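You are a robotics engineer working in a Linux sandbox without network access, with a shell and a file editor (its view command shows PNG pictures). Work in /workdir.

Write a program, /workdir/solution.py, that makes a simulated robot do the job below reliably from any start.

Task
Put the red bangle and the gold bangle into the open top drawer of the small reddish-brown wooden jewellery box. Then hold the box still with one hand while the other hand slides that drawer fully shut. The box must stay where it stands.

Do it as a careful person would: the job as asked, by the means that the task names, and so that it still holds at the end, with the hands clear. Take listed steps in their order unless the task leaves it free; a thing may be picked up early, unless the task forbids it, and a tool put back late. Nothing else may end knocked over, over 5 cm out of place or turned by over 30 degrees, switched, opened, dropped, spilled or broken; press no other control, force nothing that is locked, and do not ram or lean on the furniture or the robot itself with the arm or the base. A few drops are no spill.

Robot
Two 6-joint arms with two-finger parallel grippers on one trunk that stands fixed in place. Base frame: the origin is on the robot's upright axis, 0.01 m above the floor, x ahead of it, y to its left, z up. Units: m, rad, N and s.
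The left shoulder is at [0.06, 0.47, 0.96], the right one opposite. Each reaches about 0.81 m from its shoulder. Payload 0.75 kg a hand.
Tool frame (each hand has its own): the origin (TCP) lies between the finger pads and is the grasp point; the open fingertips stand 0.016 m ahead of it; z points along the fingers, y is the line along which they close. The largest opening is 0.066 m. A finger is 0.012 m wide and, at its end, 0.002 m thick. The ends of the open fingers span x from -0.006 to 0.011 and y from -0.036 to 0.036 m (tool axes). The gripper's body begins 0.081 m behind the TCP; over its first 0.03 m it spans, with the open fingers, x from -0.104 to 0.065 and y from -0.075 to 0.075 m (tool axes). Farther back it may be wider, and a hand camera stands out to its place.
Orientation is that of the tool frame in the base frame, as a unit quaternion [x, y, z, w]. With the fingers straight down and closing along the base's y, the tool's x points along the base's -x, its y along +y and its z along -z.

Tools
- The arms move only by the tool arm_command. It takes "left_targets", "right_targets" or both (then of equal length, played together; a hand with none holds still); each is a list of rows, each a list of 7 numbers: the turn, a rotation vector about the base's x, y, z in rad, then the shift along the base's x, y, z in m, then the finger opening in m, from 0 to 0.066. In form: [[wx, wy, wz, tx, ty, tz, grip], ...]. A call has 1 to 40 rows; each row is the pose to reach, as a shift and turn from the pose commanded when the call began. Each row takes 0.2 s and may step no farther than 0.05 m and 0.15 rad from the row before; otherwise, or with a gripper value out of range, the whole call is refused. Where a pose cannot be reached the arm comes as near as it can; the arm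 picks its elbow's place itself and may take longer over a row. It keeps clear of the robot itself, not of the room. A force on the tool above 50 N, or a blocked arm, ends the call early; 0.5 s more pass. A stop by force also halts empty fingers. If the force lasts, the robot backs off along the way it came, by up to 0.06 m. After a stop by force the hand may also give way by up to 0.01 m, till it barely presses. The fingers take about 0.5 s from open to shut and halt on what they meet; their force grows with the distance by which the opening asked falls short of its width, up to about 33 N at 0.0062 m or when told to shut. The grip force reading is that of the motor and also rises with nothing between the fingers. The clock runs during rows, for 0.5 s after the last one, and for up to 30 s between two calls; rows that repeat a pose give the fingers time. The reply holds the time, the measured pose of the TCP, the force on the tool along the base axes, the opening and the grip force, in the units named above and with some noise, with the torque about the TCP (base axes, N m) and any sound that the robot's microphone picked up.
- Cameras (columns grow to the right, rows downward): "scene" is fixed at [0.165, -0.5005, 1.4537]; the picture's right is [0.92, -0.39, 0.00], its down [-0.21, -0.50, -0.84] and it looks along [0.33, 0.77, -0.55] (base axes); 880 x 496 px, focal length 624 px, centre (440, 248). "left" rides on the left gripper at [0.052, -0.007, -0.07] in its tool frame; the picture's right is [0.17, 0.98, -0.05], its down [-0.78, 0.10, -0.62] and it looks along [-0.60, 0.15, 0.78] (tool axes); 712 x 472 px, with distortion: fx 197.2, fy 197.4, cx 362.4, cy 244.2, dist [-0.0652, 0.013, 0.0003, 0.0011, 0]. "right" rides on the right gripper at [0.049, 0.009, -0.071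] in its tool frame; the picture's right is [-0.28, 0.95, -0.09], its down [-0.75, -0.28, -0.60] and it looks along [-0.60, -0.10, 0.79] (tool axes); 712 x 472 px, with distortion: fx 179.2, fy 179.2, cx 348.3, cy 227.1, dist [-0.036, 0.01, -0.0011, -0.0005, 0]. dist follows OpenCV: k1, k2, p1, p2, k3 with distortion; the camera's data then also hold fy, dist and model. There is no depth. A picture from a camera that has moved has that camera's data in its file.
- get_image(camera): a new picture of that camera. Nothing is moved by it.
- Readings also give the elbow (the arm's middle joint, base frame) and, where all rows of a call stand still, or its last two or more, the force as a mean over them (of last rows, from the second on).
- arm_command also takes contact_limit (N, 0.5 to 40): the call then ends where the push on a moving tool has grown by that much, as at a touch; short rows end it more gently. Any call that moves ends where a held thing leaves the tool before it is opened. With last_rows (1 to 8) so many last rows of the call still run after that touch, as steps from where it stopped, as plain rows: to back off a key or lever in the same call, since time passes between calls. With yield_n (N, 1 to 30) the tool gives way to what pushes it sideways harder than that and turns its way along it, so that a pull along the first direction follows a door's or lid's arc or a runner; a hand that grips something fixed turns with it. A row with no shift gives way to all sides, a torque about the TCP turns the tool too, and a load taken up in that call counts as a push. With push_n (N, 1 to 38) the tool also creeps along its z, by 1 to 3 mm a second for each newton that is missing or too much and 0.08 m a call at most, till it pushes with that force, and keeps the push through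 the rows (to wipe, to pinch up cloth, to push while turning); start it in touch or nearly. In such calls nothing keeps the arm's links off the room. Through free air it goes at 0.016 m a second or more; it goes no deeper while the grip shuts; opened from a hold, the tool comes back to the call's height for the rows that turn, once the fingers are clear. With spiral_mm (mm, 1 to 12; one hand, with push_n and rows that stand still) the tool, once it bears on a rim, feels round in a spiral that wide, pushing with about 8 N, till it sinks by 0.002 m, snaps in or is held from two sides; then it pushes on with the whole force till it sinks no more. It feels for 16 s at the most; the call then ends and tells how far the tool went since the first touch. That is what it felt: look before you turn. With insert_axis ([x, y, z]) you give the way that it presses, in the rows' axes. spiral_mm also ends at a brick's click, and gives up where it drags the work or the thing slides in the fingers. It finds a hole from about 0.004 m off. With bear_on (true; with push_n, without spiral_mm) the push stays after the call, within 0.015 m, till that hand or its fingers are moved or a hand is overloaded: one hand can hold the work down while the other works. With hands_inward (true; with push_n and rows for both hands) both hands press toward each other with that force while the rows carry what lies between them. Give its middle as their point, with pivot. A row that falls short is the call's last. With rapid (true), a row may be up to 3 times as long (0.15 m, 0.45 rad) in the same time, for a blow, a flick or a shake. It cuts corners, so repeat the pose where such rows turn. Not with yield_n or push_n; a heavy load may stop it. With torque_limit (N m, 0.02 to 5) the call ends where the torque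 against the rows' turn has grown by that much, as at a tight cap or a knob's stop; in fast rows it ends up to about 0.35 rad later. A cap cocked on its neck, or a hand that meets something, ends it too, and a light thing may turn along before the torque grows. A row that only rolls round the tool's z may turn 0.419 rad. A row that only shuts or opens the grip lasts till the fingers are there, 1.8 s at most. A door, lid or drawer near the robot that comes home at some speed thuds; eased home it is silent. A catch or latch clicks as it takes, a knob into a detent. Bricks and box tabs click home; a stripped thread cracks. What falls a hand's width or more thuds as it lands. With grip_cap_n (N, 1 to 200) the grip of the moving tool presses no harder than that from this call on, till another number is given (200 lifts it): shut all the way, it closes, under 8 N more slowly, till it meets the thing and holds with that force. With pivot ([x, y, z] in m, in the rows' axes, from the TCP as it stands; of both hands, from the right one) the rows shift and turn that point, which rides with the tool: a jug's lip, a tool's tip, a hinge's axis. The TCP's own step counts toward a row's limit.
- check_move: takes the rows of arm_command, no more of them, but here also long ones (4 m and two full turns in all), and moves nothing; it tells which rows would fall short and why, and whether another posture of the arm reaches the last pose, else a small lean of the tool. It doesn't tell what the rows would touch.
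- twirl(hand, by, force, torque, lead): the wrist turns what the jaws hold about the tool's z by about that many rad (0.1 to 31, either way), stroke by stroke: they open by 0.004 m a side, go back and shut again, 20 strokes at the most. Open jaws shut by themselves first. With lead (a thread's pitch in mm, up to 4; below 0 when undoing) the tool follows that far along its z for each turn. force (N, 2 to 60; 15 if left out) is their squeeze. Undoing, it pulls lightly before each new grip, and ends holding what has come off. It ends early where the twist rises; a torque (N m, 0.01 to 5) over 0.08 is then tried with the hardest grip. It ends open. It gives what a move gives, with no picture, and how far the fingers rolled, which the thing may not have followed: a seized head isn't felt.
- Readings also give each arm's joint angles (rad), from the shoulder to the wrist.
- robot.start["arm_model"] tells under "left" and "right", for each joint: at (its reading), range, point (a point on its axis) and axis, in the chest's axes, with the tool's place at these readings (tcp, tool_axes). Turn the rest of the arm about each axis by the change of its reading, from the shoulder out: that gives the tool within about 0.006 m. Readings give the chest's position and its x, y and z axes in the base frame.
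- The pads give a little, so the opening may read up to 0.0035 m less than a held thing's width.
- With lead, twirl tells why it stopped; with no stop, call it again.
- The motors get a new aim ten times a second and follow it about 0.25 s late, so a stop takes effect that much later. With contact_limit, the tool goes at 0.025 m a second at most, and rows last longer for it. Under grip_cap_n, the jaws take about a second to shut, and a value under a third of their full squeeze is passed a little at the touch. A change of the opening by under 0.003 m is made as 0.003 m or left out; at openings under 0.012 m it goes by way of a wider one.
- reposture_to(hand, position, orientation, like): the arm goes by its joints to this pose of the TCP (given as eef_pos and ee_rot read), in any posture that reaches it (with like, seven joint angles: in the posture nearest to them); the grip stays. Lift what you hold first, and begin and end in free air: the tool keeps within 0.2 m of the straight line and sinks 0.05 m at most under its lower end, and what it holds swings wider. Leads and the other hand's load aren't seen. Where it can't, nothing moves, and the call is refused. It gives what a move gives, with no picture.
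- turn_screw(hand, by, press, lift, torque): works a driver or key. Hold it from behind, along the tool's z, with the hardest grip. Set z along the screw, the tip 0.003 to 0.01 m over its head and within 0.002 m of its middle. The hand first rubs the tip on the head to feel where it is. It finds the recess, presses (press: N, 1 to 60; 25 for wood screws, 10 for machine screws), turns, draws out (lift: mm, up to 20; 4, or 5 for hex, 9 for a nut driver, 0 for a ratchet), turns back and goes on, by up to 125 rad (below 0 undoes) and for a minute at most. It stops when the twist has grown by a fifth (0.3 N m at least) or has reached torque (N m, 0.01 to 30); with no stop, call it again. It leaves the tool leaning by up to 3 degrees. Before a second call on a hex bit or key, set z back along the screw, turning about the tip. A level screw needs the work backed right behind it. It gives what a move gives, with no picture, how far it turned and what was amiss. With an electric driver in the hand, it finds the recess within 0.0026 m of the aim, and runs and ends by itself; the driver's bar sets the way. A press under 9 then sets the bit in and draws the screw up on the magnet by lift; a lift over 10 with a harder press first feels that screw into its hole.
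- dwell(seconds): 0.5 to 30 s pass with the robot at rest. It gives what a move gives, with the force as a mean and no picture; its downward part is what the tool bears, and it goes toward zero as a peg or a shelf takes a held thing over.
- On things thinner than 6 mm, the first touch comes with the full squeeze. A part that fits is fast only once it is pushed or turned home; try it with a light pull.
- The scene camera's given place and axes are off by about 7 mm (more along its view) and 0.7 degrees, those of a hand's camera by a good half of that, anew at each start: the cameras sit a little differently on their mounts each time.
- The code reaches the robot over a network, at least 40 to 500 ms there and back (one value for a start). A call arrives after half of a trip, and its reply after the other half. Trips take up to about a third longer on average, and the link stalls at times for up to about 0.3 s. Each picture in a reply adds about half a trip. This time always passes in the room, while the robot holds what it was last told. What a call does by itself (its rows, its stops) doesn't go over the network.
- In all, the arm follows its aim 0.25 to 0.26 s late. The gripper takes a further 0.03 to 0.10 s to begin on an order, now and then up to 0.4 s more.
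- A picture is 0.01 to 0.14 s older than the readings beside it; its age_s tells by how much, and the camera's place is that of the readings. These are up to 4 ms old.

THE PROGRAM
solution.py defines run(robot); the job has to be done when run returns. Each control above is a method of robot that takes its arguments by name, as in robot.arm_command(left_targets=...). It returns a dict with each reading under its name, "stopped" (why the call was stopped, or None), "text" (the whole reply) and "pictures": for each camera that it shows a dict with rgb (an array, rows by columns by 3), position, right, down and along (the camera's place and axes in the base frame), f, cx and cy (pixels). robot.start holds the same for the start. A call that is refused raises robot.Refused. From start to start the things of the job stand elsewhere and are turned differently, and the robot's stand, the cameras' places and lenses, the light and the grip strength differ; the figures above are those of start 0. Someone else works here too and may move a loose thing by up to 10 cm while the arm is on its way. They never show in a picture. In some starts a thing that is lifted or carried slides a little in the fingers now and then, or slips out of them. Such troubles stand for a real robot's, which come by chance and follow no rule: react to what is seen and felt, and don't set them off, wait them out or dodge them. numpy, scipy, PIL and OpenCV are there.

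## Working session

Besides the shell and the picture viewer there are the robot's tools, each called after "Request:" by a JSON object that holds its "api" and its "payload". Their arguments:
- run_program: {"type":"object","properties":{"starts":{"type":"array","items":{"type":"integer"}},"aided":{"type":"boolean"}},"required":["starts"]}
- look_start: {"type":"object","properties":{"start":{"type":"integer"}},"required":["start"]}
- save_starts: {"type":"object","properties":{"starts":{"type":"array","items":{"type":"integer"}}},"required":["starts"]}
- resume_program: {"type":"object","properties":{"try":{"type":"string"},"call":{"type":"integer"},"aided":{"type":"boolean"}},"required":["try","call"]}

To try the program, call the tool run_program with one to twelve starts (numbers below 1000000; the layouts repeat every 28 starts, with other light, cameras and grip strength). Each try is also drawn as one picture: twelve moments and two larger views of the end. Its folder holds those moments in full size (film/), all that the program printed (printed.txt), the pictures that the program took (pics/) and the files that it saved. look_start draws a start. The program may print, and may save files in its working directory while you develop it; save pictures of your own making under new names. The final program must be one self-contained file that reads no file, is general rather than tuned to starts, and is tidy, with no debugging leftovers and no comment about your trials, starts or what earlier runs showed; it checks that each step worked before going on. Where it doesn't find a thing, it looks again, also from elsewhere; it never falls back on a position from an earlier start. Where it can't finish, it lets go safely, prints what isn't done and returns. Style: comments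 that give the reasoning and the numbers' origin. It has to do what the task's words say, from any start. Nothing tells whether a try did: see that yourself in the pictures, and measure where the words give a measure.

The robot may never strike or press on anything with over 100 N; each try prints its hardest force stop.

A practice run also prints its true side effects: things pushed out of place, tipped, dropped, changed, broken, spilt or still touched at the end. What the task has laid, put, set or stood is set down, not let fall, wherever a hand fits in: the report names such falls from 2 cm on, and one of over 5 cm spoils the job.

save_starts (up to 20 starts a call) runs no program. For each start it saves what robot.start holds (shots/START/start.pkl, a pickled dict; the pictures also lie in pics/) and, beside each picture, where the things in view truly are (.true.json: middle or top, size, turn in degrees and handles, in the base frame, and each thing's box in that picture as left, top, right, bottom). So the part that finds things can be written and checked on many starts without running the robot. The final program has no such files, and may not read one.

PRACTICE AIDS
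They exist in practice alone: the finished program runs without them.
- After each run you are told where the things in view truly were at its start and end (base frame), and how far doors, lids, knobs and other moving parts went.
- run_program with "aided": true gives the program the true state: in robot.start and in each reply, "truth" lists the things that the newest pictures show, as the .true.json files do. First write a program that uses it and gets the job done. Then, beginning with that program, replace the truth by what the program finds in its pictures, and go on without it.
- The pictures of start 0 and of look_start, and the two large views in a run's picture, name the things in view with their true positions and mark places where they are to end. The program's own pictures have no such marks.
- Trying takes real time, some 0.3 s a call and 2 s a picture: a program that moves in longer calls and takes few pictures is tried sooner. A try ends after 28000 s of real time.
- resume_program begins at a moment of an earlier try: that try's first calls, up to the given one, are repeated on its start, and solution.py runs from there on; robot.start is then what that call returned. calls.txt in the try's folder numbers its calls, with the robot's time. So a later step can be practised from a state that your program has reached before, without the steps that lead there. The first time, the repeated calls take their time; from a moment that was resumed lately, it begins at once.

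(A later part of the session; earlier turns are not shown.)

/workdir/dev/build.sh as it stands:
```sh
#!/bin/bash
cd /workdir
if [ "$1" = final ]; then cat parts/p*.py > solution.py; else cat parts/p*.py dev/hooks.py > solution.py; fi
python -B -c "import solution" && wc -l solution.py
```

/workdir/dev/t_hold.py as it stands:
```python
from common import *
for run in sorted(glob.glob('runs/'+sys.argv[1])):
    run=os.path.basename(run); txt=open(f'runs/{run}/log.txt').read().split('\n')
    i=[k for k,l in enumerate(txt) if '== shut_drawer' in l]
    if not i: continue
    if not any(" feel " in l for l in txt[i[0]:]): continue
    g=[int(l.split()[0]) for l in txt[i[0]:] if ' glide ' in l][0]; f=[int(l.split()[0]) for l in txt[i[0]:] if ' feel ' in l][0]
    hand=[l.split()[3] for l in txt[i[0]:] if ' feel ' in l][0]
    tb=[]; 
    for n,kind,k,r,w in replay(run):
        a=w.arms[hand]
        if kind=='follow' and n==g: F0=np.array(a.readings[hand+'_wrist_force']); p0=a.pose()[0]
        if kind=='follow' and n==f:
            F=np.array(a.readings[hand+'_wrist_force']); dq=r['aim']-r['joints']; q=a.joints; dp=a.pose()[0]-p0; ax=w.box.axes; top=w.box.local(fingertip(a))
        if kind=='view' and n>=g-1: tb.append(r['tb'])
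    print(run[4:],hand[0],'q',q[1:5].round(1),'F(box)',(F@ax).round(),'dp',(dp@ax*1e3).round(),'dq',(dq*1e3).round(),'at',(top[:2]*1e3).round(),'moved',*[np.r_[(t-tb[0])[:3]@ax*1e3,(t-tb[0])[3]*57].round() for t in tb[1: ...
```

```bash
cd /workdir && cat parts/p8_task* dev/hooks.py dev/ov.sh dev/lg.sh; dev/build.sh
```

```text
# ---------------------------------------------------------------- the job

HOLD_FORCE = 11      # N on the box's top; a much harder press drags the box sideways
SHUT_WITHIN = 0.004  # what a close picture can tell of the drawer's travel
SLID = 0.0015        # the fingers close by this much when the tube slides toward their ends


class Job:
    """The steps of the job. Each raises Failed if it did not work, and can be begun anew."""

    def __init__(self, robot):
        self.world = World(robot)
        self.arms = list(self.world.arms.values())
        self.looked_from = []
        self.lookouts = itertools.cycle([(0, None), *itertools.product((0.7, 0.3, 1.1), self.arms)])
        self.box_views = {arm: 0 for arm in self.arms}
        self.grasp = self.carried = None
        self.stowed = set()
        self.drawer_shut = False

    # Getting about and looking

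    def travel(self, arm, goal, held=None):
        arm.follow(Planner(self.world, arm).route(goal, held), 0.025)

    def park(self, arm):
        arm.back_out()
        if norm(arm.joints - arm.home) > 0.2:
            self.travel(arm, arm.home)
        arm.regain_command()

    def look_at(self, arm, targets):
        self.park(self.world.other(arm))
        self.travel(arm, Planner(self.world, arm).viewpoint(targets, self.looked_from))
        view = self.world.look(arm.hand)
        self.looked_from.append(view.eye)
        self.box_views[arm] += view.shows_box
        return view

    def nearest_arm(self, point):
        return min(self.arms, key=lambda arm: norm(arm.shoulder - point))

    def find_box(self):
        """With both hands at home, out of the scene camera's way, looks for the box; failing
        that, with each hand's camera turned toward the work in steps."""
        world = self.world
        for arm in self.arms:
            arm.regain_command()
            arm.follow(np.linspace(arm.joints, arm.home, 200), 0.03)
        for heading, arm in itertools.islice(self.lookouts, 7):
            if arm:  # folded back, with the fingers pointing over the work
                lookout = (heading * arm.inward, -0.7, 1.9, 0, 0.75, 0)
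                arm.follow(np.linspace(arm.joints, lookout, 200), 0.03)
            view = world.picture(arm.hand if arm else "scene")
            if world.search_box(view) and world.study(view).shows_box:
                return
        world.box = None
        raise Failed("the jewellery box is nowhere in sight")

    def survey(self):
        """Each hand looks at its side of the table, from a safe distance, until it has seen the
        box twice. That fixes the box's size and shows how each hand is bent."""
        for arm, radius in itertools.product(self.arms, (0.33, 0.22, 0.2, 0.2)):
            if self.box_views[arm] < 2:
                places = self.world.table_places(0.03)
                places = places[norm(places - self.world.box.origin) < radius]
                near = norm(places - arm.shoulder)
                self.look_at(arm, places[near < np.median(near)])
        if not all(self.box_views.values()):
            self.clear_hands()
            self.world.box = None
            raise Failed("the hands' cameras don't show the box where it should be")

    def find_bangle(self, colour):
        """Where the bangle lies. If that isn't known, looks in turn at what is not yet seen."""
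        world = self.world
        unseen = np.vstack([world.table_places(0.025), world.tray_places(0.04)[:3]])
        for _ in range(10):
            if colour in world.bangles or len(unseen) == 0:
                break
            spot = unseen[norm(unseen - world.box.world((0, -0.1, 0.08))).argmin()]
            view = self.look_at(self.nearest_arm(spot), unseen[norm(unseen - spot) < 0.2])
            missed = ~world.sees(view, unseen)[1] | (norm(unseen - view.eye) > 0.5)
            unseen = unseen[missed & (norm(unseen - spot) > 0.04)]
        if colour not in world.bangles:
            raise Failed(f"the {colour} bangle is nowhere in sight")
        return world.bangles[colour]

    # The bangles

    def slot_wishes(self, colour):
        """The cost of each slot for this bangle: it is to leave the other one a good place."""
        world = self.world
        other = next((ring for name, ring in world.bangles.items() if name != colour), None)
        if other is None:
            return slot_costs() + 2 * (SLOTS[:, 0] == 0)
        if world.in_tray(other):
            return slot_costs(world.box.local(other.centre)[0])
        left_over = {x: plan_transfer(world, other, slot_costs(x))[0] for x in set(SLOTS[:, 0])}
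        return slot_costs() + [min(left_over[x], 20) + (x == 0) for x in SLOTS[:, 0]]

    def approach(self, colour, grasp):
        """Brings the open fingers just above the bangle, looking twice on the way. Returns
        False if it no longer lies there."""
        world, arm, planned = self.world, grasp.arm, self.world.bangles[colour]
        self.park(world.other(arm))
        arm.grip = PINCH_OPEN
        self.travel(arm, arm.solve(grasp.position + grasp.way_out, grasp.axes))
        for height in (1.3 * SKIM, STANDOFF):
            del world.bangles[colour]
            seen = world.look(arm.hand).bangles.get(colour)
            if seen is None or norm(seen.centre - planned.centre) > 0.015:
                arm.back_out()
                return False
            grasp.position = seen.centre - grasp.axes @ grasp.held.centre
            arm.glide(grasp.position + height * UP, grasp.axes)
        return True

    def pinch(self, colour, grasp):
        """Takes the tube as deep as can be, with the fingertips on the table, and lifts it."""
        world, arm = self.world, grasp.arm
        for opening in (NEARLY_SHUT, 0):
            height = fingertip(arm)[2] - world.box.table
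            went = arm.touch_down(max(height, 0), 0.015)
            if went is None or went < height - 0.012:
                raise Failed("the fingertips did not meet the table")
            arm.set_grip(opening)
        self.check_grip(arm, colour)
        self.grasp, self.carried, width = grasp, colour, arm.opening
        world.touched(arm, fingertip(arm), 0)
        grasp.position = arm.pose()[0]
        self.see_held(grasp, shift=0.003, tilt=0.02)  # it still lies flat
        arm.back_out(lift=STANDOFF)
        self.check_grip(arm, colour)
        if arm.opening < width - SLID:
            raise Failed(f"the {colour} bangle slides in the fingers")

    @staticmethod
    def check_grip(arm, colour):
        if not arm.holds_tube:
            raise Failed(f"the fingers don't hold the {colour} bangle")

    def see_held(self, grasp, shift, tilt):
        """Notes how the bangle sits in the fingers. Returns whether the box was seen as well."""
        view = self.world.picture(grasp.arm.hand)
        self.world.measure_box(view)
        position, axes = grasp.arm.pose()
        ring = Ring(position + axes @ grasp.held.centre, axes @ grasp.held.axes)
        ring, score, _ = refine_ring(view, self.world.box, ring, fingertip(grasp.arm), shift, tilt)
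        if score > 0.4:
            grasp.held = Ring((ring.centre - position) @ axes, axes.T @ ring.axes)
        return view.shows_box

    def lay_down(self, path, axes):
        """Lowers the held bangle along the path until it touches, lets go and backs out."""
        arm = self.grasp.arm
        for position in path[:-1]:
            arm.glide(position, axes, step=0.008)
        gap = arm.pose()[0][2] - path[-1][2]
        went = arm.touch_down(gap, 0.02, firmness=0.0015)
        if went is None or went < gap - 0.012:
            raise Failed("the bangle did not come to rest where it should")
        arm.set_grip(NEARLY_SHUT)
        self.world.expected[self.carried] = placed(*arm.pose(), self.grasp.held.centre)[0]
        self.grasp = None
        arm.back_out(lift=0.016)

    def put_in(self, colour, grasp, wishes):
        """Carries the bangle over the drawer, looks at both from there, and lays it in."""
        arm = grasp.arm
        for look in range(4):
            sure = look > 0 and self.see_held(grasp, shift=0.0015, tilt=0.1)
            self.check_grip(arm, colour)
            _, path, axes = Planner(self.world, arm).best_set_down(grasp.held, wishes, arm.joints)
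            if path is None:
                raise Failed(f"the {colour} bangle cannot go into the drawer as it is held")
            above = arm.solve(path[0], axes)
            if sure and norm((above - arm.joints) * LEVER) < 0.1:
                break
            self.travel(arm, above, grasp.held)
        self.lay_down(path, axes)

    def put_on_table(self, grasp):
        """Lays the held bangle down, with the hand in the pose of this grasp."""
        arm = grasp.arm
        arm.back_out()
        self.travel(arm, arm.solve(grasp.position + grasp.way_out, grasp.axes), grasp.held)
        self.lay_down([grasp.position + height * UP for height in (SKIM, 0)], grasp.axes)

    def stow(self, colour):
        """Goes on until a picture shows this bangle in the drawer."""
        world = self.world
        for _ in range(6):
            ring = self.find_bangle(colour)
            if world.in_tray(ring):
                self.stowed.add(colour)
                return
            wishes = self.slot_wishes(colour)
            grasp, elsewhere = plan_transfer(world, ring, wishes)[1], None
            if grasp is None:
                _, grasp, elsewhere = plan_relay(world, ring, wishes)
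            if grasp is None:
                del world.bangles[colour]  # a new look may show it better
                raise Failed(f"no hand can take the {colour} bangle to the drawer")
            if not self.approach(colour, grasp):
                continue
            del world.bangles[colour]
            self.pinch(colour, grasp)
            if elsewhere:
                self.put_on_table(elsewhere)
            else:
                self.put_in(colour, grasp, wishes)
            world.loosen(BOX, NUDGED)
            world.look(grasp.arm.hand)
        raise Failed(f"the hand did not get hold of the {colour} bangle")

    # The drawer

    def bring_to(self, arm, point, axes, way):
        """Brings the shut fingertips just before a point of the box, by a look from close by.
        Returns the gap that is left."""
        def before(distance):
            return touching_at(self.world.box.world(point), axes, way) - distance * way

        arm.grip = 0
        self.travel(arm, arm.solve(before(0.03), axes))
        self.world.measure_box(self.world.picture(arm.hand))
        arm.glide(before(STANDOFF), axes)
        return (before(0) - arm.pose()[0]) @ way

    @staticmethod
    def push_home(arm, way, stroke):
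        """Pushes until the drawer stops, about `stroke` ahead, or a knob's length earlier if the
        fingers bear on that. Short steps at the end ease it home and keep the push on the shut
        drawer to a few newtons."""
        near = max(stroke - 0.024, 0)
        depths = np.r_[np.linspace(0, near, 2 + int(near / 0.012))[1:-1],
                       np.arange(near, stroke + 0.03, 0.0015)]
        pushes, firmness = [], [0]
        for went, stuck, push in arm.creep(way, depths):
            # A soft arm shows the stop by lagging, a stiff one by the force it reads.
            pushes.append(push)
            firmness.append(stuck / 0.004 + (push - np.median(pushes[-9:])) / 6.5)
            stopped = went > near and np.mean(firmness[-2:]) > 1
            if stopped or stuck > 0.012 or went > stroke + 0.012:
                return

    def shut_drawer(self):
        """One hand presses on the box's top while the other pushes; then a look at the front."""
        world = self.world
        (holder, top, hold_axes), (pusher, front, push_axes) = plan_closing(world)
        self.park(pusher)
        gap = self.bring_to(holder, top, hold_axes, -UP)
        way = world.box.axes[:, 1]
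        stroke = self.bring_to(pusher, front, push_axes, way) + world.box.travel * world.box.scale
        if holder.touch_down(gap, 0.012, firmness=0.008, force=HOLD_FORCE) is None:
            raise Failed("the holding hand did not meet the box's top")
        start = pusher.pose()[0]
        try:
            self.push_home(pusher, way, stroke)
        finally:
            world.drawer_pushed(stroke - (pusher.pose()[0] - start) @ way)
        pusher.back_out()
        face = world.box.world(grid((-0.1, 0.1), (-0.08, -0.06), KNOB_Z, 0.01))
        self.drawer_shut = (any(self.look_at(pusher, face).shows_box for _ in range(3))
                            and world.box.travel < SHUT_WITHIN)
        if not self.drawer_shut:
            raise Failed("the drawer is not seen to be shut")

    # All of it

    def clear_hands(self):
        """Lays back what is held and brings both hands home."""
        if self.grasp and self.grasp.arm.holds_tube:
            self.put_on_table(self.grasp)
        self.grasp = None
        for arm in self.arms:
            if arm.grip == 0 and arm.opening > 0.002:  # shut on something that isn't a bangle
                arm.set_grip(PINCH_OPEN)
            arm.back_out()
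        for arm in self.arms:
            self.park(arm)

    def go_on(self):
        """Does whatever is not yet done."""
        world = self.world
        if world.box:  # a step has failed, so things may have moved
            self.clear_hands()
            world.loosen(BOX, 4 * NUDGED)
        if not world.box or not world.look("scene").shows_box:
            self.find_box()
            self.box_views = dict.fromkeys(self.arms, 0)
        self.survey()
        for colour in COLOURS:
            if colour not in self.stowed:
                self.stow(colour)
        if not self.drawer_shut:
            self.shut_drawer()
        self.clear_hands()

    def undone(self):
        return ([f"the {colour} bangle is not in the drawer" for colour in COLOURS
                 if colour not in self.stowed] + ["the drawer is not shut"] * (not self.drawer_shut))


def run(robot):
    job = Job(robot)
    for step in [job.go_on] * 8 + [job.clear_hands] * 3:
        try:
            step()
            break
        except (Failed, robot.Refused) as trouble:
            print("Trouble:", trouble)
    print("Not done: " + "; ".join(job.undone()) if job.undone() else "Done.")


# ======== development instrumentation (not part of the final program)
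import pickle as _pk, time as _time, traceback as _tb, copy as _copy, functools as _ft
_LOG = []; _TXT = []; _S = {'n': 0, 't': 0, 'truth': {}, 'depth': 0}
def _say(*a): _TXT.append('%3d %5.1f ' % (_S['n'], _S['t']) + ' '.join(str(x) for x in a))
def _f(v, k=1000, d=0): return '[' + ' '.join(('%.' + str(d) + 'f') % (x * k) for x in np.ravel(v)) + ']'
def _truebox():
    T = _S['truth']
    if 'jewelry chest' not in T or 'jewelry chest top drawer' not in T: return None
    b, d = T['jewelry chest'], T['jewelry chest top drawer']
    k = sum(b['size']) / (.197 + .146 + .191)
    if 'yaw0' not in _S:
        h = np.array(d['handles'][0]) - b['centre']; _S['yaw0'] = (np.arctan2(h[0], -h[1]) - np.radians(b['yaw'])) / 2
    return np.array([*b['centre'][:2], b['foot_top_z'][0], np.radians(b['yaw']) + _S['yaw0'], k, d['now'] / k])
def _note(r):
    for t in r.get('truth') or []: _S['truth'][t['name']] = t
    if r.get('truth'): _S['bangles'] = [t for t in r['truth'] if t['name'] == 'bangle']
class _Spy:
    def __init__(s, r): s._r = r; s.start = r.start; s.Refused = r.Refused; _note(r.start); _LOG.append((0, 'start', {}, s._strip(r.start)))
    def _strip(s, r):
        r = dict(r); r['pictures'] = {k: {a: b for a, b in p.items() if a != 'rgb'} for k, p in r.get('pictures', {}).items()}; return r
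    def __getattr__(s, name):
        def call(**k):
            _S['n'] += 1
            try: r = getattr(s._r, name)(**k)
            except s.Refused as e: _say('REFUSED', name, e); raise
            _S['t'] = r.get('time', _S['t']); _note(r); _LOG.append((_S['n'], name, k, s._strip(r)))
            odd = [x for x in r if not x.startswith(('left_', 'right_', 'chest')) and 'allow a turn' not in x and not x.startswith('stop') and x not in ('stopped', 'text', 'time', 'pictures', 'truth')]
            if r.get('stopped') or odd and name != 'get_image': _say('!!', name, r.get('stopped'), {x: r[x] for x in odd})
            return r
        return call
def _wrap(cls, name, after=None, before=None):
    old = getattr(cls, name)
    @_ft.wraps(old)
    def new(*a, **k):
        n0 = _S['n']
        if before: before(*a, **k)
        out = old(*a, **k)
        _S['calls'] = _S['n'] - n0
        if after: after(out, *a, **k)
        return out
    setattr(cls, name, new)
def _force(a): return _f(a.readings[a.hand + '_wrist_force'], 1)
_fit = fit_box
def fit_box(*a):
    _S['fit'] = _fit(*a); return _S['fit']
_among = rings_among
def rings_among(view, box, *a):
    out = _among(view, box, *a)
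    _say('   rings', *['%s %.2f/%.2f' % (_f(box.local(r.centre)), s, c) for r, s, c in out if s > .4]); return out
def _mb(out, w, view):
    tb = _truebox(); f = _S['fit']
    _say('view', view.name, 'ok' if view.shows_box else 'NO', '%.2f' % f[2], f[3], 'boxerr', _f((w.state[0] - (0 if tb is None else tb)) * [1e3, 1e3, 1e3, 57.3, 100, 1e3], 1, 1),
         'cam', _f(view.error * ([57.3] * 3 + [1e3] * 3), 1, 1), 'true bangles', *[_f(w.box.local(np.array(t['centre']))) + 't%d' % t['tilt'] for t in _S.get('bangles', [])])
    _LOG.append((_S['n'], 'view', {'name': view.name}, dict(state=w.state.copy(), error=view.error, fit=f, ok=view.shows_box, pivot=view.pivot, cam=(view.position, view.axes), frame=view.frame, mask=cv2.imencode('.png', view.robot_mask)[1], tb=tb, bangles=_S.get('bangles'), joints={h: a.joints for h, a in w.arms.items()}, opening={h: a.opening for h, a in w.arms.items()})))
_wrap(World, 'measure_box', _mb)
_wrap(World, 'touched', None, lambda w, a, p, h: _say('touched gap %.1f' % (1e3 * (p[2] - w.box.world(h * UP)[2]))))
def _fo(out, a, path, *r, **k):
    _LOG.append((_S['n'], 'follow', {'hand': a.hand, **k}, dict(aim=path[-1], first=path[0], joints=a.joints, command=a.command, side=a.side.copy(), bias=a.bias.copy())))
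    _S.setdefault('errs', []).append(_f(a.pose()[0] - a.pose(path[-1])[0]) + (_force(a) if k.get('touching') else ''))
def _errs(): return ''.join(_S.pop('errs', []))
_wrap(Arm, 'follow', _fo)
_wrap(Arm, 'glide', lambda o, a, p, *r, **k: _say('  glide', a.hand, _errs(), 'F', _force(a)))
_wrap(Arm, 'touch_down', lambda o, a, e, *r, **k: _say('  feel', a.hand, 'exp %.1f' % (e * 1e3), 'went', o and '%.1f' % (o * 1e3), _errs()))
_wrap(Arm, 'set_grip', lambda o, a, g, **k: _say('  grip', a.hand, g, a.opening, a.readings[a.hand + '_finger_force']))
_wrap(Job, 'travel', lambda o, j, a, *r, **k: _say('  travel', a.hand, _errs(), 'q', _f(a.joints, 1, 2), 'bias', _f(a.bias), 'open', a.opening))
def _sh0(j, g, **k): _S['held0'] = g.held
def _sh(o, j, g, **k):
    a = g.arm; p, R = a.pose(); b = j.world.box; held = _S['held0']; o = g.held
    _say('held', _f(held.centre, d=1), '->', _f(o.centre, d=1), 'tilt %.0f' % np.degrees(np.arccos(np.clip(o.axes[:, 2] @ held.axes[:, 2], -1, 1))), 'at', _f(b.local(p + R @ o.centre)), 'score %.2f/%.2f' % _S['ref'][1:], 'open', a.opening)
    _LOG.append((_S['n'], 'held', {}, dict(centre=p + R @ o.centre, axes=R @ o.axes, prior=(p + R @ held.centre, R @ held.axes), pose=(p, R))))
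_creep = Arm.creep
def _cr(a, way, depths):
    for x in _creep(a, way, depths):
        _S['errs'].pop(); _S['errs'].append('%.1f/%.1f/%.0f ' % (x[0] * 1e3, x[1] * 1e3, x[2])); yield x
Arm.creep = _cr
_ph = Job.push_home
def _push(a, way, stroke):
    _ph(a, way, stroke); _say('  push', a.hand, '%.1f' % (stroke * 1e3), _errs())
Job.push_home = staticmethod(_push)
_wrap(Arm, 'back_out', lambda o, a, **k: _S['calls'] and _say('  back', a.hand, _errs(), 'open', a.opening))
_wrap(Job, 'approach', None, lambda j, c, g: _say('plan', c, g.arm.hand, 'cost %.1f' % g.cost, 'up', _f(g.held.axes[:, 2], 1, 2), 'out', _f(g.way_out)))
_wrap(Job, 'lay_down', None, lambda j, path, axes: _say('lay', 'tilt %.0f' % np.degrees(np.arccos(-axes[2, 2])), 'tip %.0f' % np.degrees(np.arccos(min(1, (axes @ j.grasp.held.axes)[2, 2]))), _f(j.world.box.local(path[-1] + axes @ j.grasp.held.centre))))
_ff = fit_fingers
def fit_fingers(*a):
    out = _ff(*a); _say('   fingers', _f(out[0][3:], d=1), '%.2f' % out[1]); return out
_ref = refine_ring
def refine_ring(*a, **k):
    _S['ref'] = _ref(*a, **k); return _S['ref']
_wrap(Job, 'see_held', _sh, _sh0)
for _n in ('find_box', 'pinch', 'put_in', 'put_on_table', 'shut_drawer', 'clear_hands'):
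    _wrap(Job, _n, None, (lambda n: lambda j, *a, **k: _say('==', n, *[x for x in a if isinstance(x, str)]))(_n))
_print = print
def print(*a): _say('PRINT', *a)
_run = run
def run(robot):
    t0, c0 = _time.time(), _time.process_time()
    try: _run(_Spy(robot))
    except Exception: print(_tb.format_exc()[-900:])
    _say('real %.0f cpu %.0f' % (_time.time() - t0, _time.process_time() - c0))
    open('log.txt', 'w').write('\n'.join(_TXT) + '\n'); _pk.dump(_LOG, open('log.pkl', 'wb'))
#!/bin/bash
for d in /workdir/runs/$1_start*; do r=$(basename $d); echo "$r: $(W=130 /workdir/dev/lg.sh $r | grep 'PRINT\|!!\|REFUSED' | sed 's/PRINT //; s/Trouble: //' | tr '\n' '|')"; done
#!/bin/bash
# usage: lg.sh run [from [to]]
awk -v a=${2:-0} -v b=${3:-9999} '/^ *[0-9]+ +[0-9.]+ /{n=$1} n>=a && n<=b' /workdir/runs/$1/log.txt | grep -v 'rings$' | grep -v '^  *[~^]*$' | grep -v 'in new$\|out = old' | sed 's/true bangles/T/; s/  */ /g' | cut -c1-${W:-210}
1918 solution.py
```

Request:
{"api": "run_program", "payload": {"starts": [1,14,23,18,24,25,26,27,10,15], "aided": true}}

```text
start 1: the program ran to its end; ended at 287 s after 181 calls; force stops 0; side effects: none; picture: runs/013_start1/film.png
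truly, at the start (base frame, m): bangle middle [0.439, 0.154, 0.846], turned -71.0 degrees; jewels drawer4 top [0.577, 0.054, 1.004], turned -32.0 degrees; bangle middle [0.696, -0.169, 0.846], turned 73.0 degrees; jewelry chest middle [0.631, 0.14, 0.947], turned -32.0 degrees; jewelry chest top drawer middle [0.567, 0.037, 1.011], slid to 0.099 (shut 0.0, open 0.108); alarm clock middle [0.557, 0.361, 0.922], turned -24.0 degrees
truly, at the end (base frame, m): bangle middle [0.606, 0.172, 1.008], turned -32.0 degrees; bangle middle [0.603, 0.177, 1.017], turned 97.0 degrees; jewelry chest middle [0.631, 0.14, 0.947], turned -31.0 degrees; jewelry chest top drawer middle [0.62, 0.121, 1.011], slid to 0.0 (shut 0.0, open 0.108)
truly, parts that move: jewelry chest top drawer slides from 0 (shut) to 108 (open) mm: 99 at the start, -0 to 100 on the way, 0 at the end; jewelry chest third drawer slides from 0 (shut) to 108 (open) mm: 0 at the start, 0 to 0 on the way, 0 at the end; jewelry chest second drawer slides from 0 (shut) to 108 (open) mm: 0 at the start, 0 to 0 on the way, 0 at the end; jewelry chest bottom drawer slides from 0 (shut) to 108 (open) mm: 0 at the start, 0 to 0 on the way, 0 at the end; bureau top left drawer slides from 0 (shut) to 349 (open) mm: 0 at the start, 0 to 0 on the way, 0 at the end; bureau top centre drawer slides from 0 (shut) to 349 (open) mm: 0 at the start, 0 to 0 on the way, 0 at the end

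start 14: the program ran to its end; ended at 268 s after 170 calls; force stops 0; side effects: none; picture: runs/013_start14/film.png
truly, at the start (base frame, m): bangle middle [0.476, 0.267, 0.736], turned -94.0 degrees; jewels drawer4 top [0.595, 0.033, 0.874], turned -21.0 degrees; bangle middle [0.581, -0.048, 0.736], turned -169.0 degrees; jewelry chest middle [0.63, 0.123, 0.825], turned -21.0 degrees; jewelry chest top drawer middle [0.589, 0.017, 0.881], slid to 0.0941 (shut 0.0, open 0.094); jewelry chest third drawer middle [0.623, 0.105, 0.84], slid to 0.0 (shut 0.0, open 0.094); alarm clock middle [0.567, 0.344, 0.803], turned -76.0 degrees; jewelry chest second drawer middle [0.623, 0.105, 0.799], slid to 0.0 (shut 0.0, open 0.094)
truly, at the end (base frame, m): bangle middle [0.604, 0.151, 0.878], turned -133.0 degrees; jewels drawer4 top [0.63, 0.121, 0.874], turned -21.0 degrees; bangle middle [0.601, 0.146, 0.885], turned -62.0 degrees; jewelry chest middle [0.631, 0.124, 0.825], turned -21.0 degrees; jewelry chest top drawer middle [0.624, 0.105, 0.881], slid to 0.0 (shut 0.0, open 0.094)
truly, parts that move: jewelry chest top drawer slides from 0 (shut) to 94 (open) mm: 94.1 at the start, -0 to 94.1 on the way, 0 at the end; jewelry chest third drawer slides from 0 (shut) to 94 (open) mm: 0 at the start, 0 to 0 on the way, 0 at the end; jewelry chest second drawer slides from 0 (shut) to 94 (open) mm: 0 at the start, 0 to 0 on the way, 0 at the end; jewelry chest bottom drawer slides from 0 (shut) to 94 (open) mm: 0 at the start, 0 to 0 on the way, 0 at the end; bureau top left drawer slides from 0 (shut) to 305 (open) mm: 0 at the start, 0 to 0 on the way, 0 at the end; bureau middle left drawer slides from 0 (shut) to 305 (open)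 mm: 0 at the start, 0 to 0 on the way, 0 at the end; bureau top centre drawer slides from 0 (shut) to 305 (open) mm: -0 at the start, -0 to -0 on the way, -0 at the end

start 23: the program ran to its end; ended at 276 s after 135 calls; force stops 0; side effects: none; picture: runs/013_start23/film.png
truly, at the start (base frame, m): bangle middle [0.369, 0.046, 0.872], turned -9.0 degrees; jewels drawer4 top [0.524, 0.011, 1.033], turned -46.0 degrees; bangle middle [0.534, -0.103, 0.872], turned 13.0 degrees; jewelry chest middle [0.605, 0.09, 0.975], turned -46.0 degrees; jewelry chest top drawer middle [0.51, -0.003, 1.041], slid to 0.1103 (shut 0.0, open 0.11); alarm clock middle [0.555, 0.346, 0.95], turned -37.0 degrees
truly, at the end (base frame, m): bangle middle [0.64, 0.069, 1.037], turned -12.0 degrees; bangle middle [0.588, 0.133, 1.037], turned 36.0 degrees; jewelry chest middle [0.606, 0.09, 0.975], turned -46.0 degrees; jewelry chest top drawer middle [0.589, 0.074, 1.041], slid to 0.0 (shut 0.0, open 0.11)
truly, parts that move: jewelry chest top drawer slides from 0 (shut) to 110 (open) mm: 110.3 at the start, -0 to 110.3 on the way, 0 at the end; jewelry chest third drawer slides from 0 (shut) to 110 (open) mm: 0 at the start, 0 to 0 on the way, 0 at the end; jewelry chest second drawer slides from 0 (shut) to 110 (open) mm: 0 at the start, 0 to 0 on the way, 0 at the end; jewelry chest bottom drawer slides from 0 (shut) to 110 (open) mm: 0 at the start, 0 to 0 on the way, 0 at the end; bureau top left drawer slides from 0 (shut) to 357 (open) mm: 0 at the start, 0 to 0 on the way, 0 at the end; bureau top centre drawer slides from 0 (shut) to 357 (open) mm: 0 at the start, 0 to 0 on the way, 0 at the end

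start 18: the program ran to its end; ended at 260 s after 184 calls; force stops 0; side effects: none; picture: runs/013_start18/film.png
truly, at the start (base frame, m): bangle middle [0.548, 0.145, 0.845], turned 94.0 degrees; jewels drawer4 top [0.514, -0.117, 1.001], turned -100.0 degrees; bangle middle [0.446, -0.24, 0.845], turned -117.0 degrees; jewelry chest middle [0.619, -0.135, 0.945], turned -100.0 degrees; jewelry chest top drawer middle [0.495, -0.114, 1.008], slid to 0.104 (shut 0.0, open 0.106); finger ring middle [0.469, -0.152, 1.004], turned -97.0 degrees; television middle [0.641, -0.702, 1.091], turned -95.0 degrees; finger ring middle [0.472, -0.1, 1.004], turned -101.0 degrees
truly, at the end (base frame, m): bangle middle [0.633, -0.09, 1.005], turned 78.0 degrees; bangle middle [0.626, -0.179, 1.005], turned -122.0 degrees; jewelry chest middle [0.619, -0.135, 0.945], turned -100.0 degrees; jewelry chest top drawer middle [0.598, -0.131, 1.008], slid to 0.0 (shut 0.0, open 0.106)
truly, parts that move: jewelry chest top drawer slides from 0 (shut) to 106 (open) mm: 104 at the start, -0 to 104 on the way, 0 at the end; jewelry chest third drawer slides from 0 (shut) to 106 (open) mm: 0 at the start, 0 to 0 on the way, 0 at the end; jewelry chest second drawer slides from 0 (shut) to 106 (open) mm: 0 at the start, 0 to 0 on the way, 0 at the end; jewelry chest bottom drawer slides from 0 (shut) to 106 (open) mm: 0 at the start, 0 to 0 on the way, 0 at the end; bureau top left drawer slides from 0 (shut) to 344 (open) mm: 0 at the start, 0 to 0 on the way, 0 at the end; bureau top centre drawer slides from 0 (shut) to 344 (open) mm: 0 at the start, 0 to 0 on the way, 0 at the end

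start 24: the program ran to its end; ended at 239 s after 138 calls; force stops 0; side effects: none; picture: runs/013_start24/film.png
truly, at the start (base frame, m): bangle middle [0.309, 0.172, 0.84], turned 119.0 degrees; jewels drawer4 top [0.535, -0.068, 0.995], turned -17.0 degrees; bangle middle [0.648, -0.204, 0.84], turned -43.0 degrees; jewelry chest middle [0.566, 0.036, 0.939], turned -17.0 degrees; jewelry chest top drawer middle [0.529, -0.086, 1.002], slid to 0.1056 (shut 0.0, open 0.106); alarm clock middle [0.576, 0.277, 0.915], turned -49.0 degrees; finger ring middle [0.464, -0.094, 0.998], turned -17.0 degrees; finger ring middle [0.513, -0.107, 0.998], turned -18.0 degrees
truly, at the end (base frame, m): jewelry chest middle [0.566, 0.036, 0.939], turned -17.0 degrees; jewelry chest top drawer middle [0.56, 0.015, 1.002], slid to 0.0 (shut 0.0, open 0.106)
truly, parts that move: jewelry chest top drawer slides from 0 (shut) to 106 (open) mm: 105.6 at the start, -0 to 105.6 on the way, 0 at the end; jewelry chest third drawer slides from 0 (shut) to 106 (open) mm: 0 at the start, 0 to 0 on the way, 0 at the end; jewelry chest second drawer slides from 0 (shut) to 106 (open) mm: 0 at the start, 0 to 0 on the way, 0 at the end; jewelry chest bottom drawer slides from 0 (shut) to 106 (open) mm: 0 at the start, 0 to 0 on the way, 0 at the end; bureau top left drawer slides from 0 (shut) to 342 (open) mm: 0 at the start, 0 to 0 on the way, 0 at the end; bureau top centre drawer slides from 0 (shut) to 342 (open) mm: 0 at the start, 0 to 0 on the way, 0 at the end

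start 25: the program ran to its end; ended at 257 s after 142 calls; force stops 0; side effects: none; picture: runs/013_start25/film.png
truly, at the start (base frame, m): bangle middle [0.407, 0.148, 0.841], turned 99.0 degrees; jewels drawer4 top [0.472, -0.047, 0.996], turned -36.0 degrees; bangle middle [0.7, -0.217, 0.841], turned -80.0 degrees; jewelry chest middle [0.536, 0.041, 0.941], turned -36.0 degrees; jewelry chest top drawer middle [0.461, -0.063, 1.004], slid to 0.106 (shut 0.0, open 0.106); finger ring middle [0.484, -0.103, 0.999], turned -33.0 degrees; finger ring middle [0.439, -0.078, 0.999], turned -37.0 degrees
truly, at the end (base frame, m): bangle middle [0.515, 0.08, 1.001], turned 95.0 degrees; jewels drawer4 top [0.534, 0.039, 0.996], turned -36.0 degrees; bangle middle [0.577, 0.031, 1.001], turned -47.0 degrees; jewelry chest middle [0.536, 0.041, 0.941], turned -36.0 degrees; jewelry chest top drawer middle [0.523, 0.023, 1.004], slid to 0.0 (shut 0.0, open 0.106)
truly, parts that move: jewelry chest top drawer slides from 0 (shut) to 106 (open) mm: 106 at the start, -0 to 106 on the way, 0 at the end; jewelry chest third drawer slides from 0 (shut) to 106 (open) mm: 0 at the start, 0 to 0 on the way, 0 at the end; jewelry chest second drawer slides from 0 (shut) to 106 (open) mm: 0 at the start, 0 to 0 on the way, 0 at the end; jewelry chest bottom drawer slides from 0 (shut) to 106 (open) mm: 0 at the start, 0 to 0 on the way, 0 at the end; bureau top left drawer slides from 0 (shut) to 343 (open) mm: 0 at the start, 0 to 0 on the way, 0 at the end; bureau top centre drawer slides from 0 (shut) to 343 (open) mm: 0 at the start, 0 to 0 on the way, 0 at the end

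start 26: the program ran to its end; ended at 233 s after 133 calls; force stops 0; side effects: none; picture: runs/013_start26/film.png
truly, at the start (base frame, m): bangle middle [0.414, 0.205, 0.759], turned -67.0 degrees; jewels drawer4 top [0.49, -0.038, 0.898], turned -42.0 degrees; bangle middle [0.544, -0.154, 0.759], turned -168.0 degrees; jewelry chest middle [0.555, 0.033, 0.848], turned -42.0 degrees; jewelry chest top drawer middle [0.479, -0.051, 0.905], slid to 0.0934 (shut 0.0, open 0.095); finger ring middle [0.423, -0.032, 0.901], turned -42.0 degrees; finger ring middle [0.457, -0.062, 0.901], turned -43.0 degrees; finger ring middle [0.495, -0.089, 0.901], turned -39.0 degrees; jewelry chest third drawer middle [0.542, 0.018, 0.863], slid to 0.0 (shut 0.0, open 0.095); jewelry chest second drawer middle [0.542, 0.018, 0.822], slid to 0.0 (shut 0.0, open 0.095); alarm clock middle [0.517, 0.277, 0.826], turned -94.0 degrees; jewelry chest bottom drawer middle [0.542, 0.018, 0.78], slid to 0.0 (shut 0.0, open 0.095)
truly, at the end (base frame, m): bangle middle [0.538, 0.066, 0.902], turned -45.0 degrees; bangle middle [0.596, 0.014, 0.902], turned 124.0 degrees; jewelry chest middle [0.556, 0.032, 0.848], turned -42.0 degrees; jewelry chest top drawer middle [0.542, 0.018, 0.905], slid to 0.0 (shut 0.0, open 0.095)
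truly, parts that move: jewelry chest top drawer slides from 0 (shut) to 95 (open) mm: 93.4 at the start, -0 to 93.4 on the way, 0 at the end; jewelry chest third drawer slides from 0 (shut) to 95 (open) mm: 0 at the start, 0 to 0 on the way, 0 at the end; jewelry chest second drawer slides from 0 (shut) to 95 (open) mm: 0 at the start, 0 to 0 on the way, 0 at the end; jewelry chest bottom drawer slides from 0 (shut) to 95 (open) mm: 0 at the start, 0 to 0 on the way, 0 at the end; bureau top left drawer slides from 0 (shut) to 309 (open) mm: 0 at the start, 0 to 0 on the way, 0 at the end; bureau middle left drawer slides from 0 (shut) to 309 (open) mm: 0 at the start, 0 to 0 on the way, 0 at the end; bureau top centre drawer slides from 0 (shut) to 309 (open) mm: 0 at the start, 0 to 0 on the way, 0 at the end

start 27: the program ran to its end; ended at 272 s after 144 calls; force stops 0; side effects: none; picture: runs/013_start27/film.png
truly, at the start (base frame, m): bangle middle [0.426, 0.212, 0.851], turned 161.0 degrees; jewels drawer4 top [0.478, -0.024, 1.01], turned -66.0 degrees; bangle middle [0.647, -0.201, 0.851], turned 8.0 degrees; jewelry chest middle [0.579, 0.022, 0.953], turned -66.0 degrees; jewelry chest top drawer middle [0.46, -0.032, 1.017], slid to 0.1082 (shut 0.0, open 0.108)
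truly, at the end (base frame, m): bangle middle [0.579, 0.073, 1.014], turned 166.0 degrees; bangle middle [0.613, -0.006, 1.014], turned 20.0 degrees; jewelry chest middle [0.58, 0.023, 0.953], turned -65.0 degrees; jewelry chest top drawer middle [0.56, 0.013, 1.017], slid to 0.0 (shut 0.0, open 0.108)
truly, parts that move: jewelry chest top drawer slides from 0 (shut) to 108 (open) mm: 108.2 at the start, -0 to 108.2 on the way, 0 at the end; jewelry chest third drawer slides from 0 (shut) to 108 (open) mm: 0 at the start, 0 to 0 on the way, 0 at the end; jewelry chest second drawer slides from 0 (shut) to 108 (open) mm: 0 at the start, 0 to 0 on the way, 0 at the end; jewelry chest bottom drawer slides from 0 (shut) to 108 (open) mm: 0 at the start, 0 to 0 on the way, 0 at the end; bureau top left drawer slides from 0 (shut) to 350 (open) mm: 0 at the start, 0 to 0 on the way, 0 at the end; bureau top centre drawer slides from 0 (shut) to 350 (open) mm: 0 at the start, 0 to 0 on the way, 0 at the end

start 10: the program ran to its end; ended at 228 s after 140 calls; force stops 0; side effects: none; picture: runs/013_start10/film.png
truly, at the start (base frame, m): bangle middle [0.351, 0.156, 0.777], turned -33.0 degrees; jewels drawer4 top [0.461, -0.076, 0.92], turned -43.0 degrees; bangle middle [0.622, -0.2, 0.777], turned -7.0 degrees; jewelry chest middle [0.53, -0.002, 0.869], turned -43.0 degrees; jewelry chest top drawer middle [0.449, -0.089, 0.927], slid to 0.0983 (shut 0.0, open 0.098); finger ring middle [0.392, -0.07, 0.923], turned -42.0 degrees; finger ring middle [0.427, -0.101, 0.923], turned -44.0 degrees; finger ring middle [0.466, -0.129, 0.923], turned -40.0 degrees
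truly, at the end (base frame, m): bangle middle [0.569, -0.015, 0.924], turned -63.0 degrees; jewels drawer4 top [0.528, -0.004, 0.92], turned -42.0 degrees; bangle middle [0.513, 0.034, 0.924], turned 7.0 degrees; jewelry chest middle [0.53, -0.002, 0.869], turned -42.0 degrees; jewelry chest top drawer middle [0.516, -0.017, 0.927], slid to 0.0 (shut 0.0, open 0.098)
truly, parts that move: jewelry chest top drawer slides from 0 (shut) to 98 (open) mm: 98.3 at the start, -0 to 98.3 on the way, 0 at the end; bureau top left drawer slides from 0 (shut) to 318 (open) mm: 0 at the start, 0 to 0 on the way, 0 at the end; jewelry chest third drawer slides from 0 (shut) to 98 (open) mm: 0 at the start, 0 to 0 on the way, 0 at the end; jewelry chest second drawer slides from 0 (shut) to 98 (open) mm: 0 at the start, 0 to 0 on the way, 0 at the end; jewelry chest bottom drawer slides from 0 (shut) to 98 (open) mm: 0 at the start, 0 to 0 on the way, 0 at the end; bureau top centre drawer slides from 0 (shut) to 318 (open) mm: 0 at the start, 0 to 0 on the way, 0 at the end; bureau middle centre drawer slides from 0 (shut) to 318 (open) mm: 0 at the start, 0 to 0 on the way, 0 at the end

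start 15: the program ran to its end; ended at 215 s after 135 calls; force stops 0; side effects: none; picture: runs/013_start15/film.png
truly, at the start (base frame, m): bangle middle [0.429, 0.033, 0.772], turned 69.0 degrees; jewels drawer4 top [0.532, -0.039, 0.917], turned -49.0 degrees; bangle middle [0.593, -0.178, 0.772], turned -32.0 degrees; jewelry chest middle [0.608, 0.028, 0.865], turned -49.0 degrees; jewelry chest top drawer middle [0.519, -0.051, 0.923], slid to 0.0985 (shut 0.0, open 0.098); finger ring middle [0.464, -0.025, 0.919], turned -48.0 degrees; finger ring middle [0.496, -0.06, 0.919], turned -50.0 degrees; finger ring middle [0.532, -0.092, 0.919], turned -46.0 degrees; jewelry chest third drawer middle [0.593, 0.014, 0.881], slid to 0.0 (shut 0.0, open 0.098); jewelry chest second drawer middle [0.593, 0.014, 0.838], slid to 0.0 (shut 0.0, open 0.098)
truly, at the end (base frame, m): bangle middle [0.594, 0.072, 0.92], turned 129.0 degrees; bangle middle [0.645, 0.009, 0.92], turned -6.0 degrees; jewelry chest middle [0.608, 0.027, 0.865], turned -49.0 degrees; jewelry chest top drawer middle [0.593, 0.014, 0.923], slid to 0.0 (shut 0.0, open 0.098)
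truly, parts that move: jewelry chest top drawer slides from 0 (shut) to 98 (open) mm: 98.5 at the start, -0 to 98.5 on the way, 0 at the end; jewelry chest third drawer slides from 0 (shut) to 98 (open) mm: 0 at the start, 0 to 0 on the way, 0 at the end; jewelry chest second drawer slides from 0 (shut) to 98 (open) mm: 0 at the start, 0 to 0 on the way, 0 at the end; jewelry chest bottom drawer slides from 0 (shut) to 98 (open) mm: 0 at the start, 0 to 0 on the way, 0 at the end; bureau top left drawer slides from 0 (shut) to 319 (open) mm: 0 at the start, 0 to 0 on the way, 0 at the end; bureau middle left drawer slides from 0 (shut) to 319 (open) mm: 0 at the start, 0 to 0 on the way, 0 at the end; bureau top centre drawer slides from 0 (shut) to 319 (open) mm: 0 at the start, 0 to 0 on the way, 0 at the end
```

```bash
cd /workdir && dev/ov.sh 013; OMP_NUM_THREADS=1 python dev/t_hold.py '013_*' 2>&1 | cut -c1-200 | tail -30
```

```text
013_start1: 181 287.2 Done.|
013_start10: 140 227.5 Done.|
013_start14:  70 114.7 !! arm_command stopped in row 1 (right hand): the held thing left the tool; the commanded pose is now the measured one {| 70 114.7 the right arm stopped: stopped in row 1 (right hand): the held thing left the tool; the commanded pose is|117 190.9 something is in the left hand's way|170 268.1 Done.|
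013_start15: 135 214.6 Done.|
013_start18: 145 202.7 the drawer is not seen to be shut|184 260.1 Done.|
013_start23: 135 275.9 Done.|
013_start24: 138 239.1 Done.|
013_start25: 134 234.6 !! arm_command None {'heard': 'thud'}|142 256.7 Done.|
013_start26: 133 232.6 Done.|
013_start27: 144 271.5 Done.|
start1 l q [ 0.6  1.  -0.   1. ] F(box) [15.  0. 19.] dp [  1.  -2. -11.] dq [ 3. 52.  7. -3. 16.  2.] at [-81. -37.] moved [0. 0. 0. 0.] [0. 0. 0. 0.]
start10 l q [0.9 0.7 0.  0.9] F(box) [10. -0. 20.] dp [ 1. -2. -8.] dq [ 3. 41.  2. -8. 13.  1.] at [-22. -37.] moved [0. 0. 0. 0.] [0. 0. 0. 1.]
start14 l q [ 1.   0.7 -0.5  0.8] F(box) [18.  0. 15.] dp [ 4. -1. -5.] dq [-2. 13. 22.  9. -3.  5.] at [  4. -35.] moved [2. 2. 0. 0.]
start15 l q [0.9 0.8 0.  0.7] F(box) [12.  1. 17.] dp [  5.   0. -10.] dq [ 1. 18. 19. -2.  5.  3.] at [-21. -35.] moved [0. 0. 0. 0.] [ 1. -1.  0.  0.]
start18 r q [0.7 0.8 0.5 0.9] F(box) [-9. 13. 19.] dp [  2.   2. -12.] dq [  2.  51.  13. -10.  15.  -5.] at [  0. -34.] moved [0. 0. 0. 0.] [0. 0. 0. 0.]
start23 l q [ 0.5  1.  -0.4  1. ] F(box) [17.  5. 20.] dp [  2.  -3. -12.] dq [ 2. 42. 15. 10. 11.  5.] at [-80. -35.] moved [0. 0. 0. 0.] [1. 1. 0. 0.]
start24 l q [ 0.6  1.1 -0.   0.7] F(box) [ 5. -4. 19.] dp [ 2.  1. -8.] dq [-1. 23. 15. -4.  4.  2.] at [-77. -34.] moved [0. 0. 0. 0.] [0. 0. 0. 0.]
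start25 l q [0.7 0.8 0.  0.8] F(box) [20. -4. 18.] dp [  1.   3. -11.] dq [-6. 51.  3.  6. 25. -9.] at [  0. -34.] moved [0. 0. 0. 0.] [0. 0. 0. 0.]
start26 l q [ 0.9  0.8 -0.   0.9] F(box) [ 9. -0. 19.] dp [ 0. -4. -5.] dq [ 4. 17.  2. -4.  5.  3.] at [-23. -39.] moved [ 1. -0.  0.  0.]
start27 l q [ 0.7  0.8 -0.   0.8] F(box) [19.  8. 19.] dp [ -2.   3. -11.] dq [-3. 50. 13.  2. 16.  0.] at [-24. -33.] moved [0. 0. 0. 0.] [-0.  1.  0.  1.]
```

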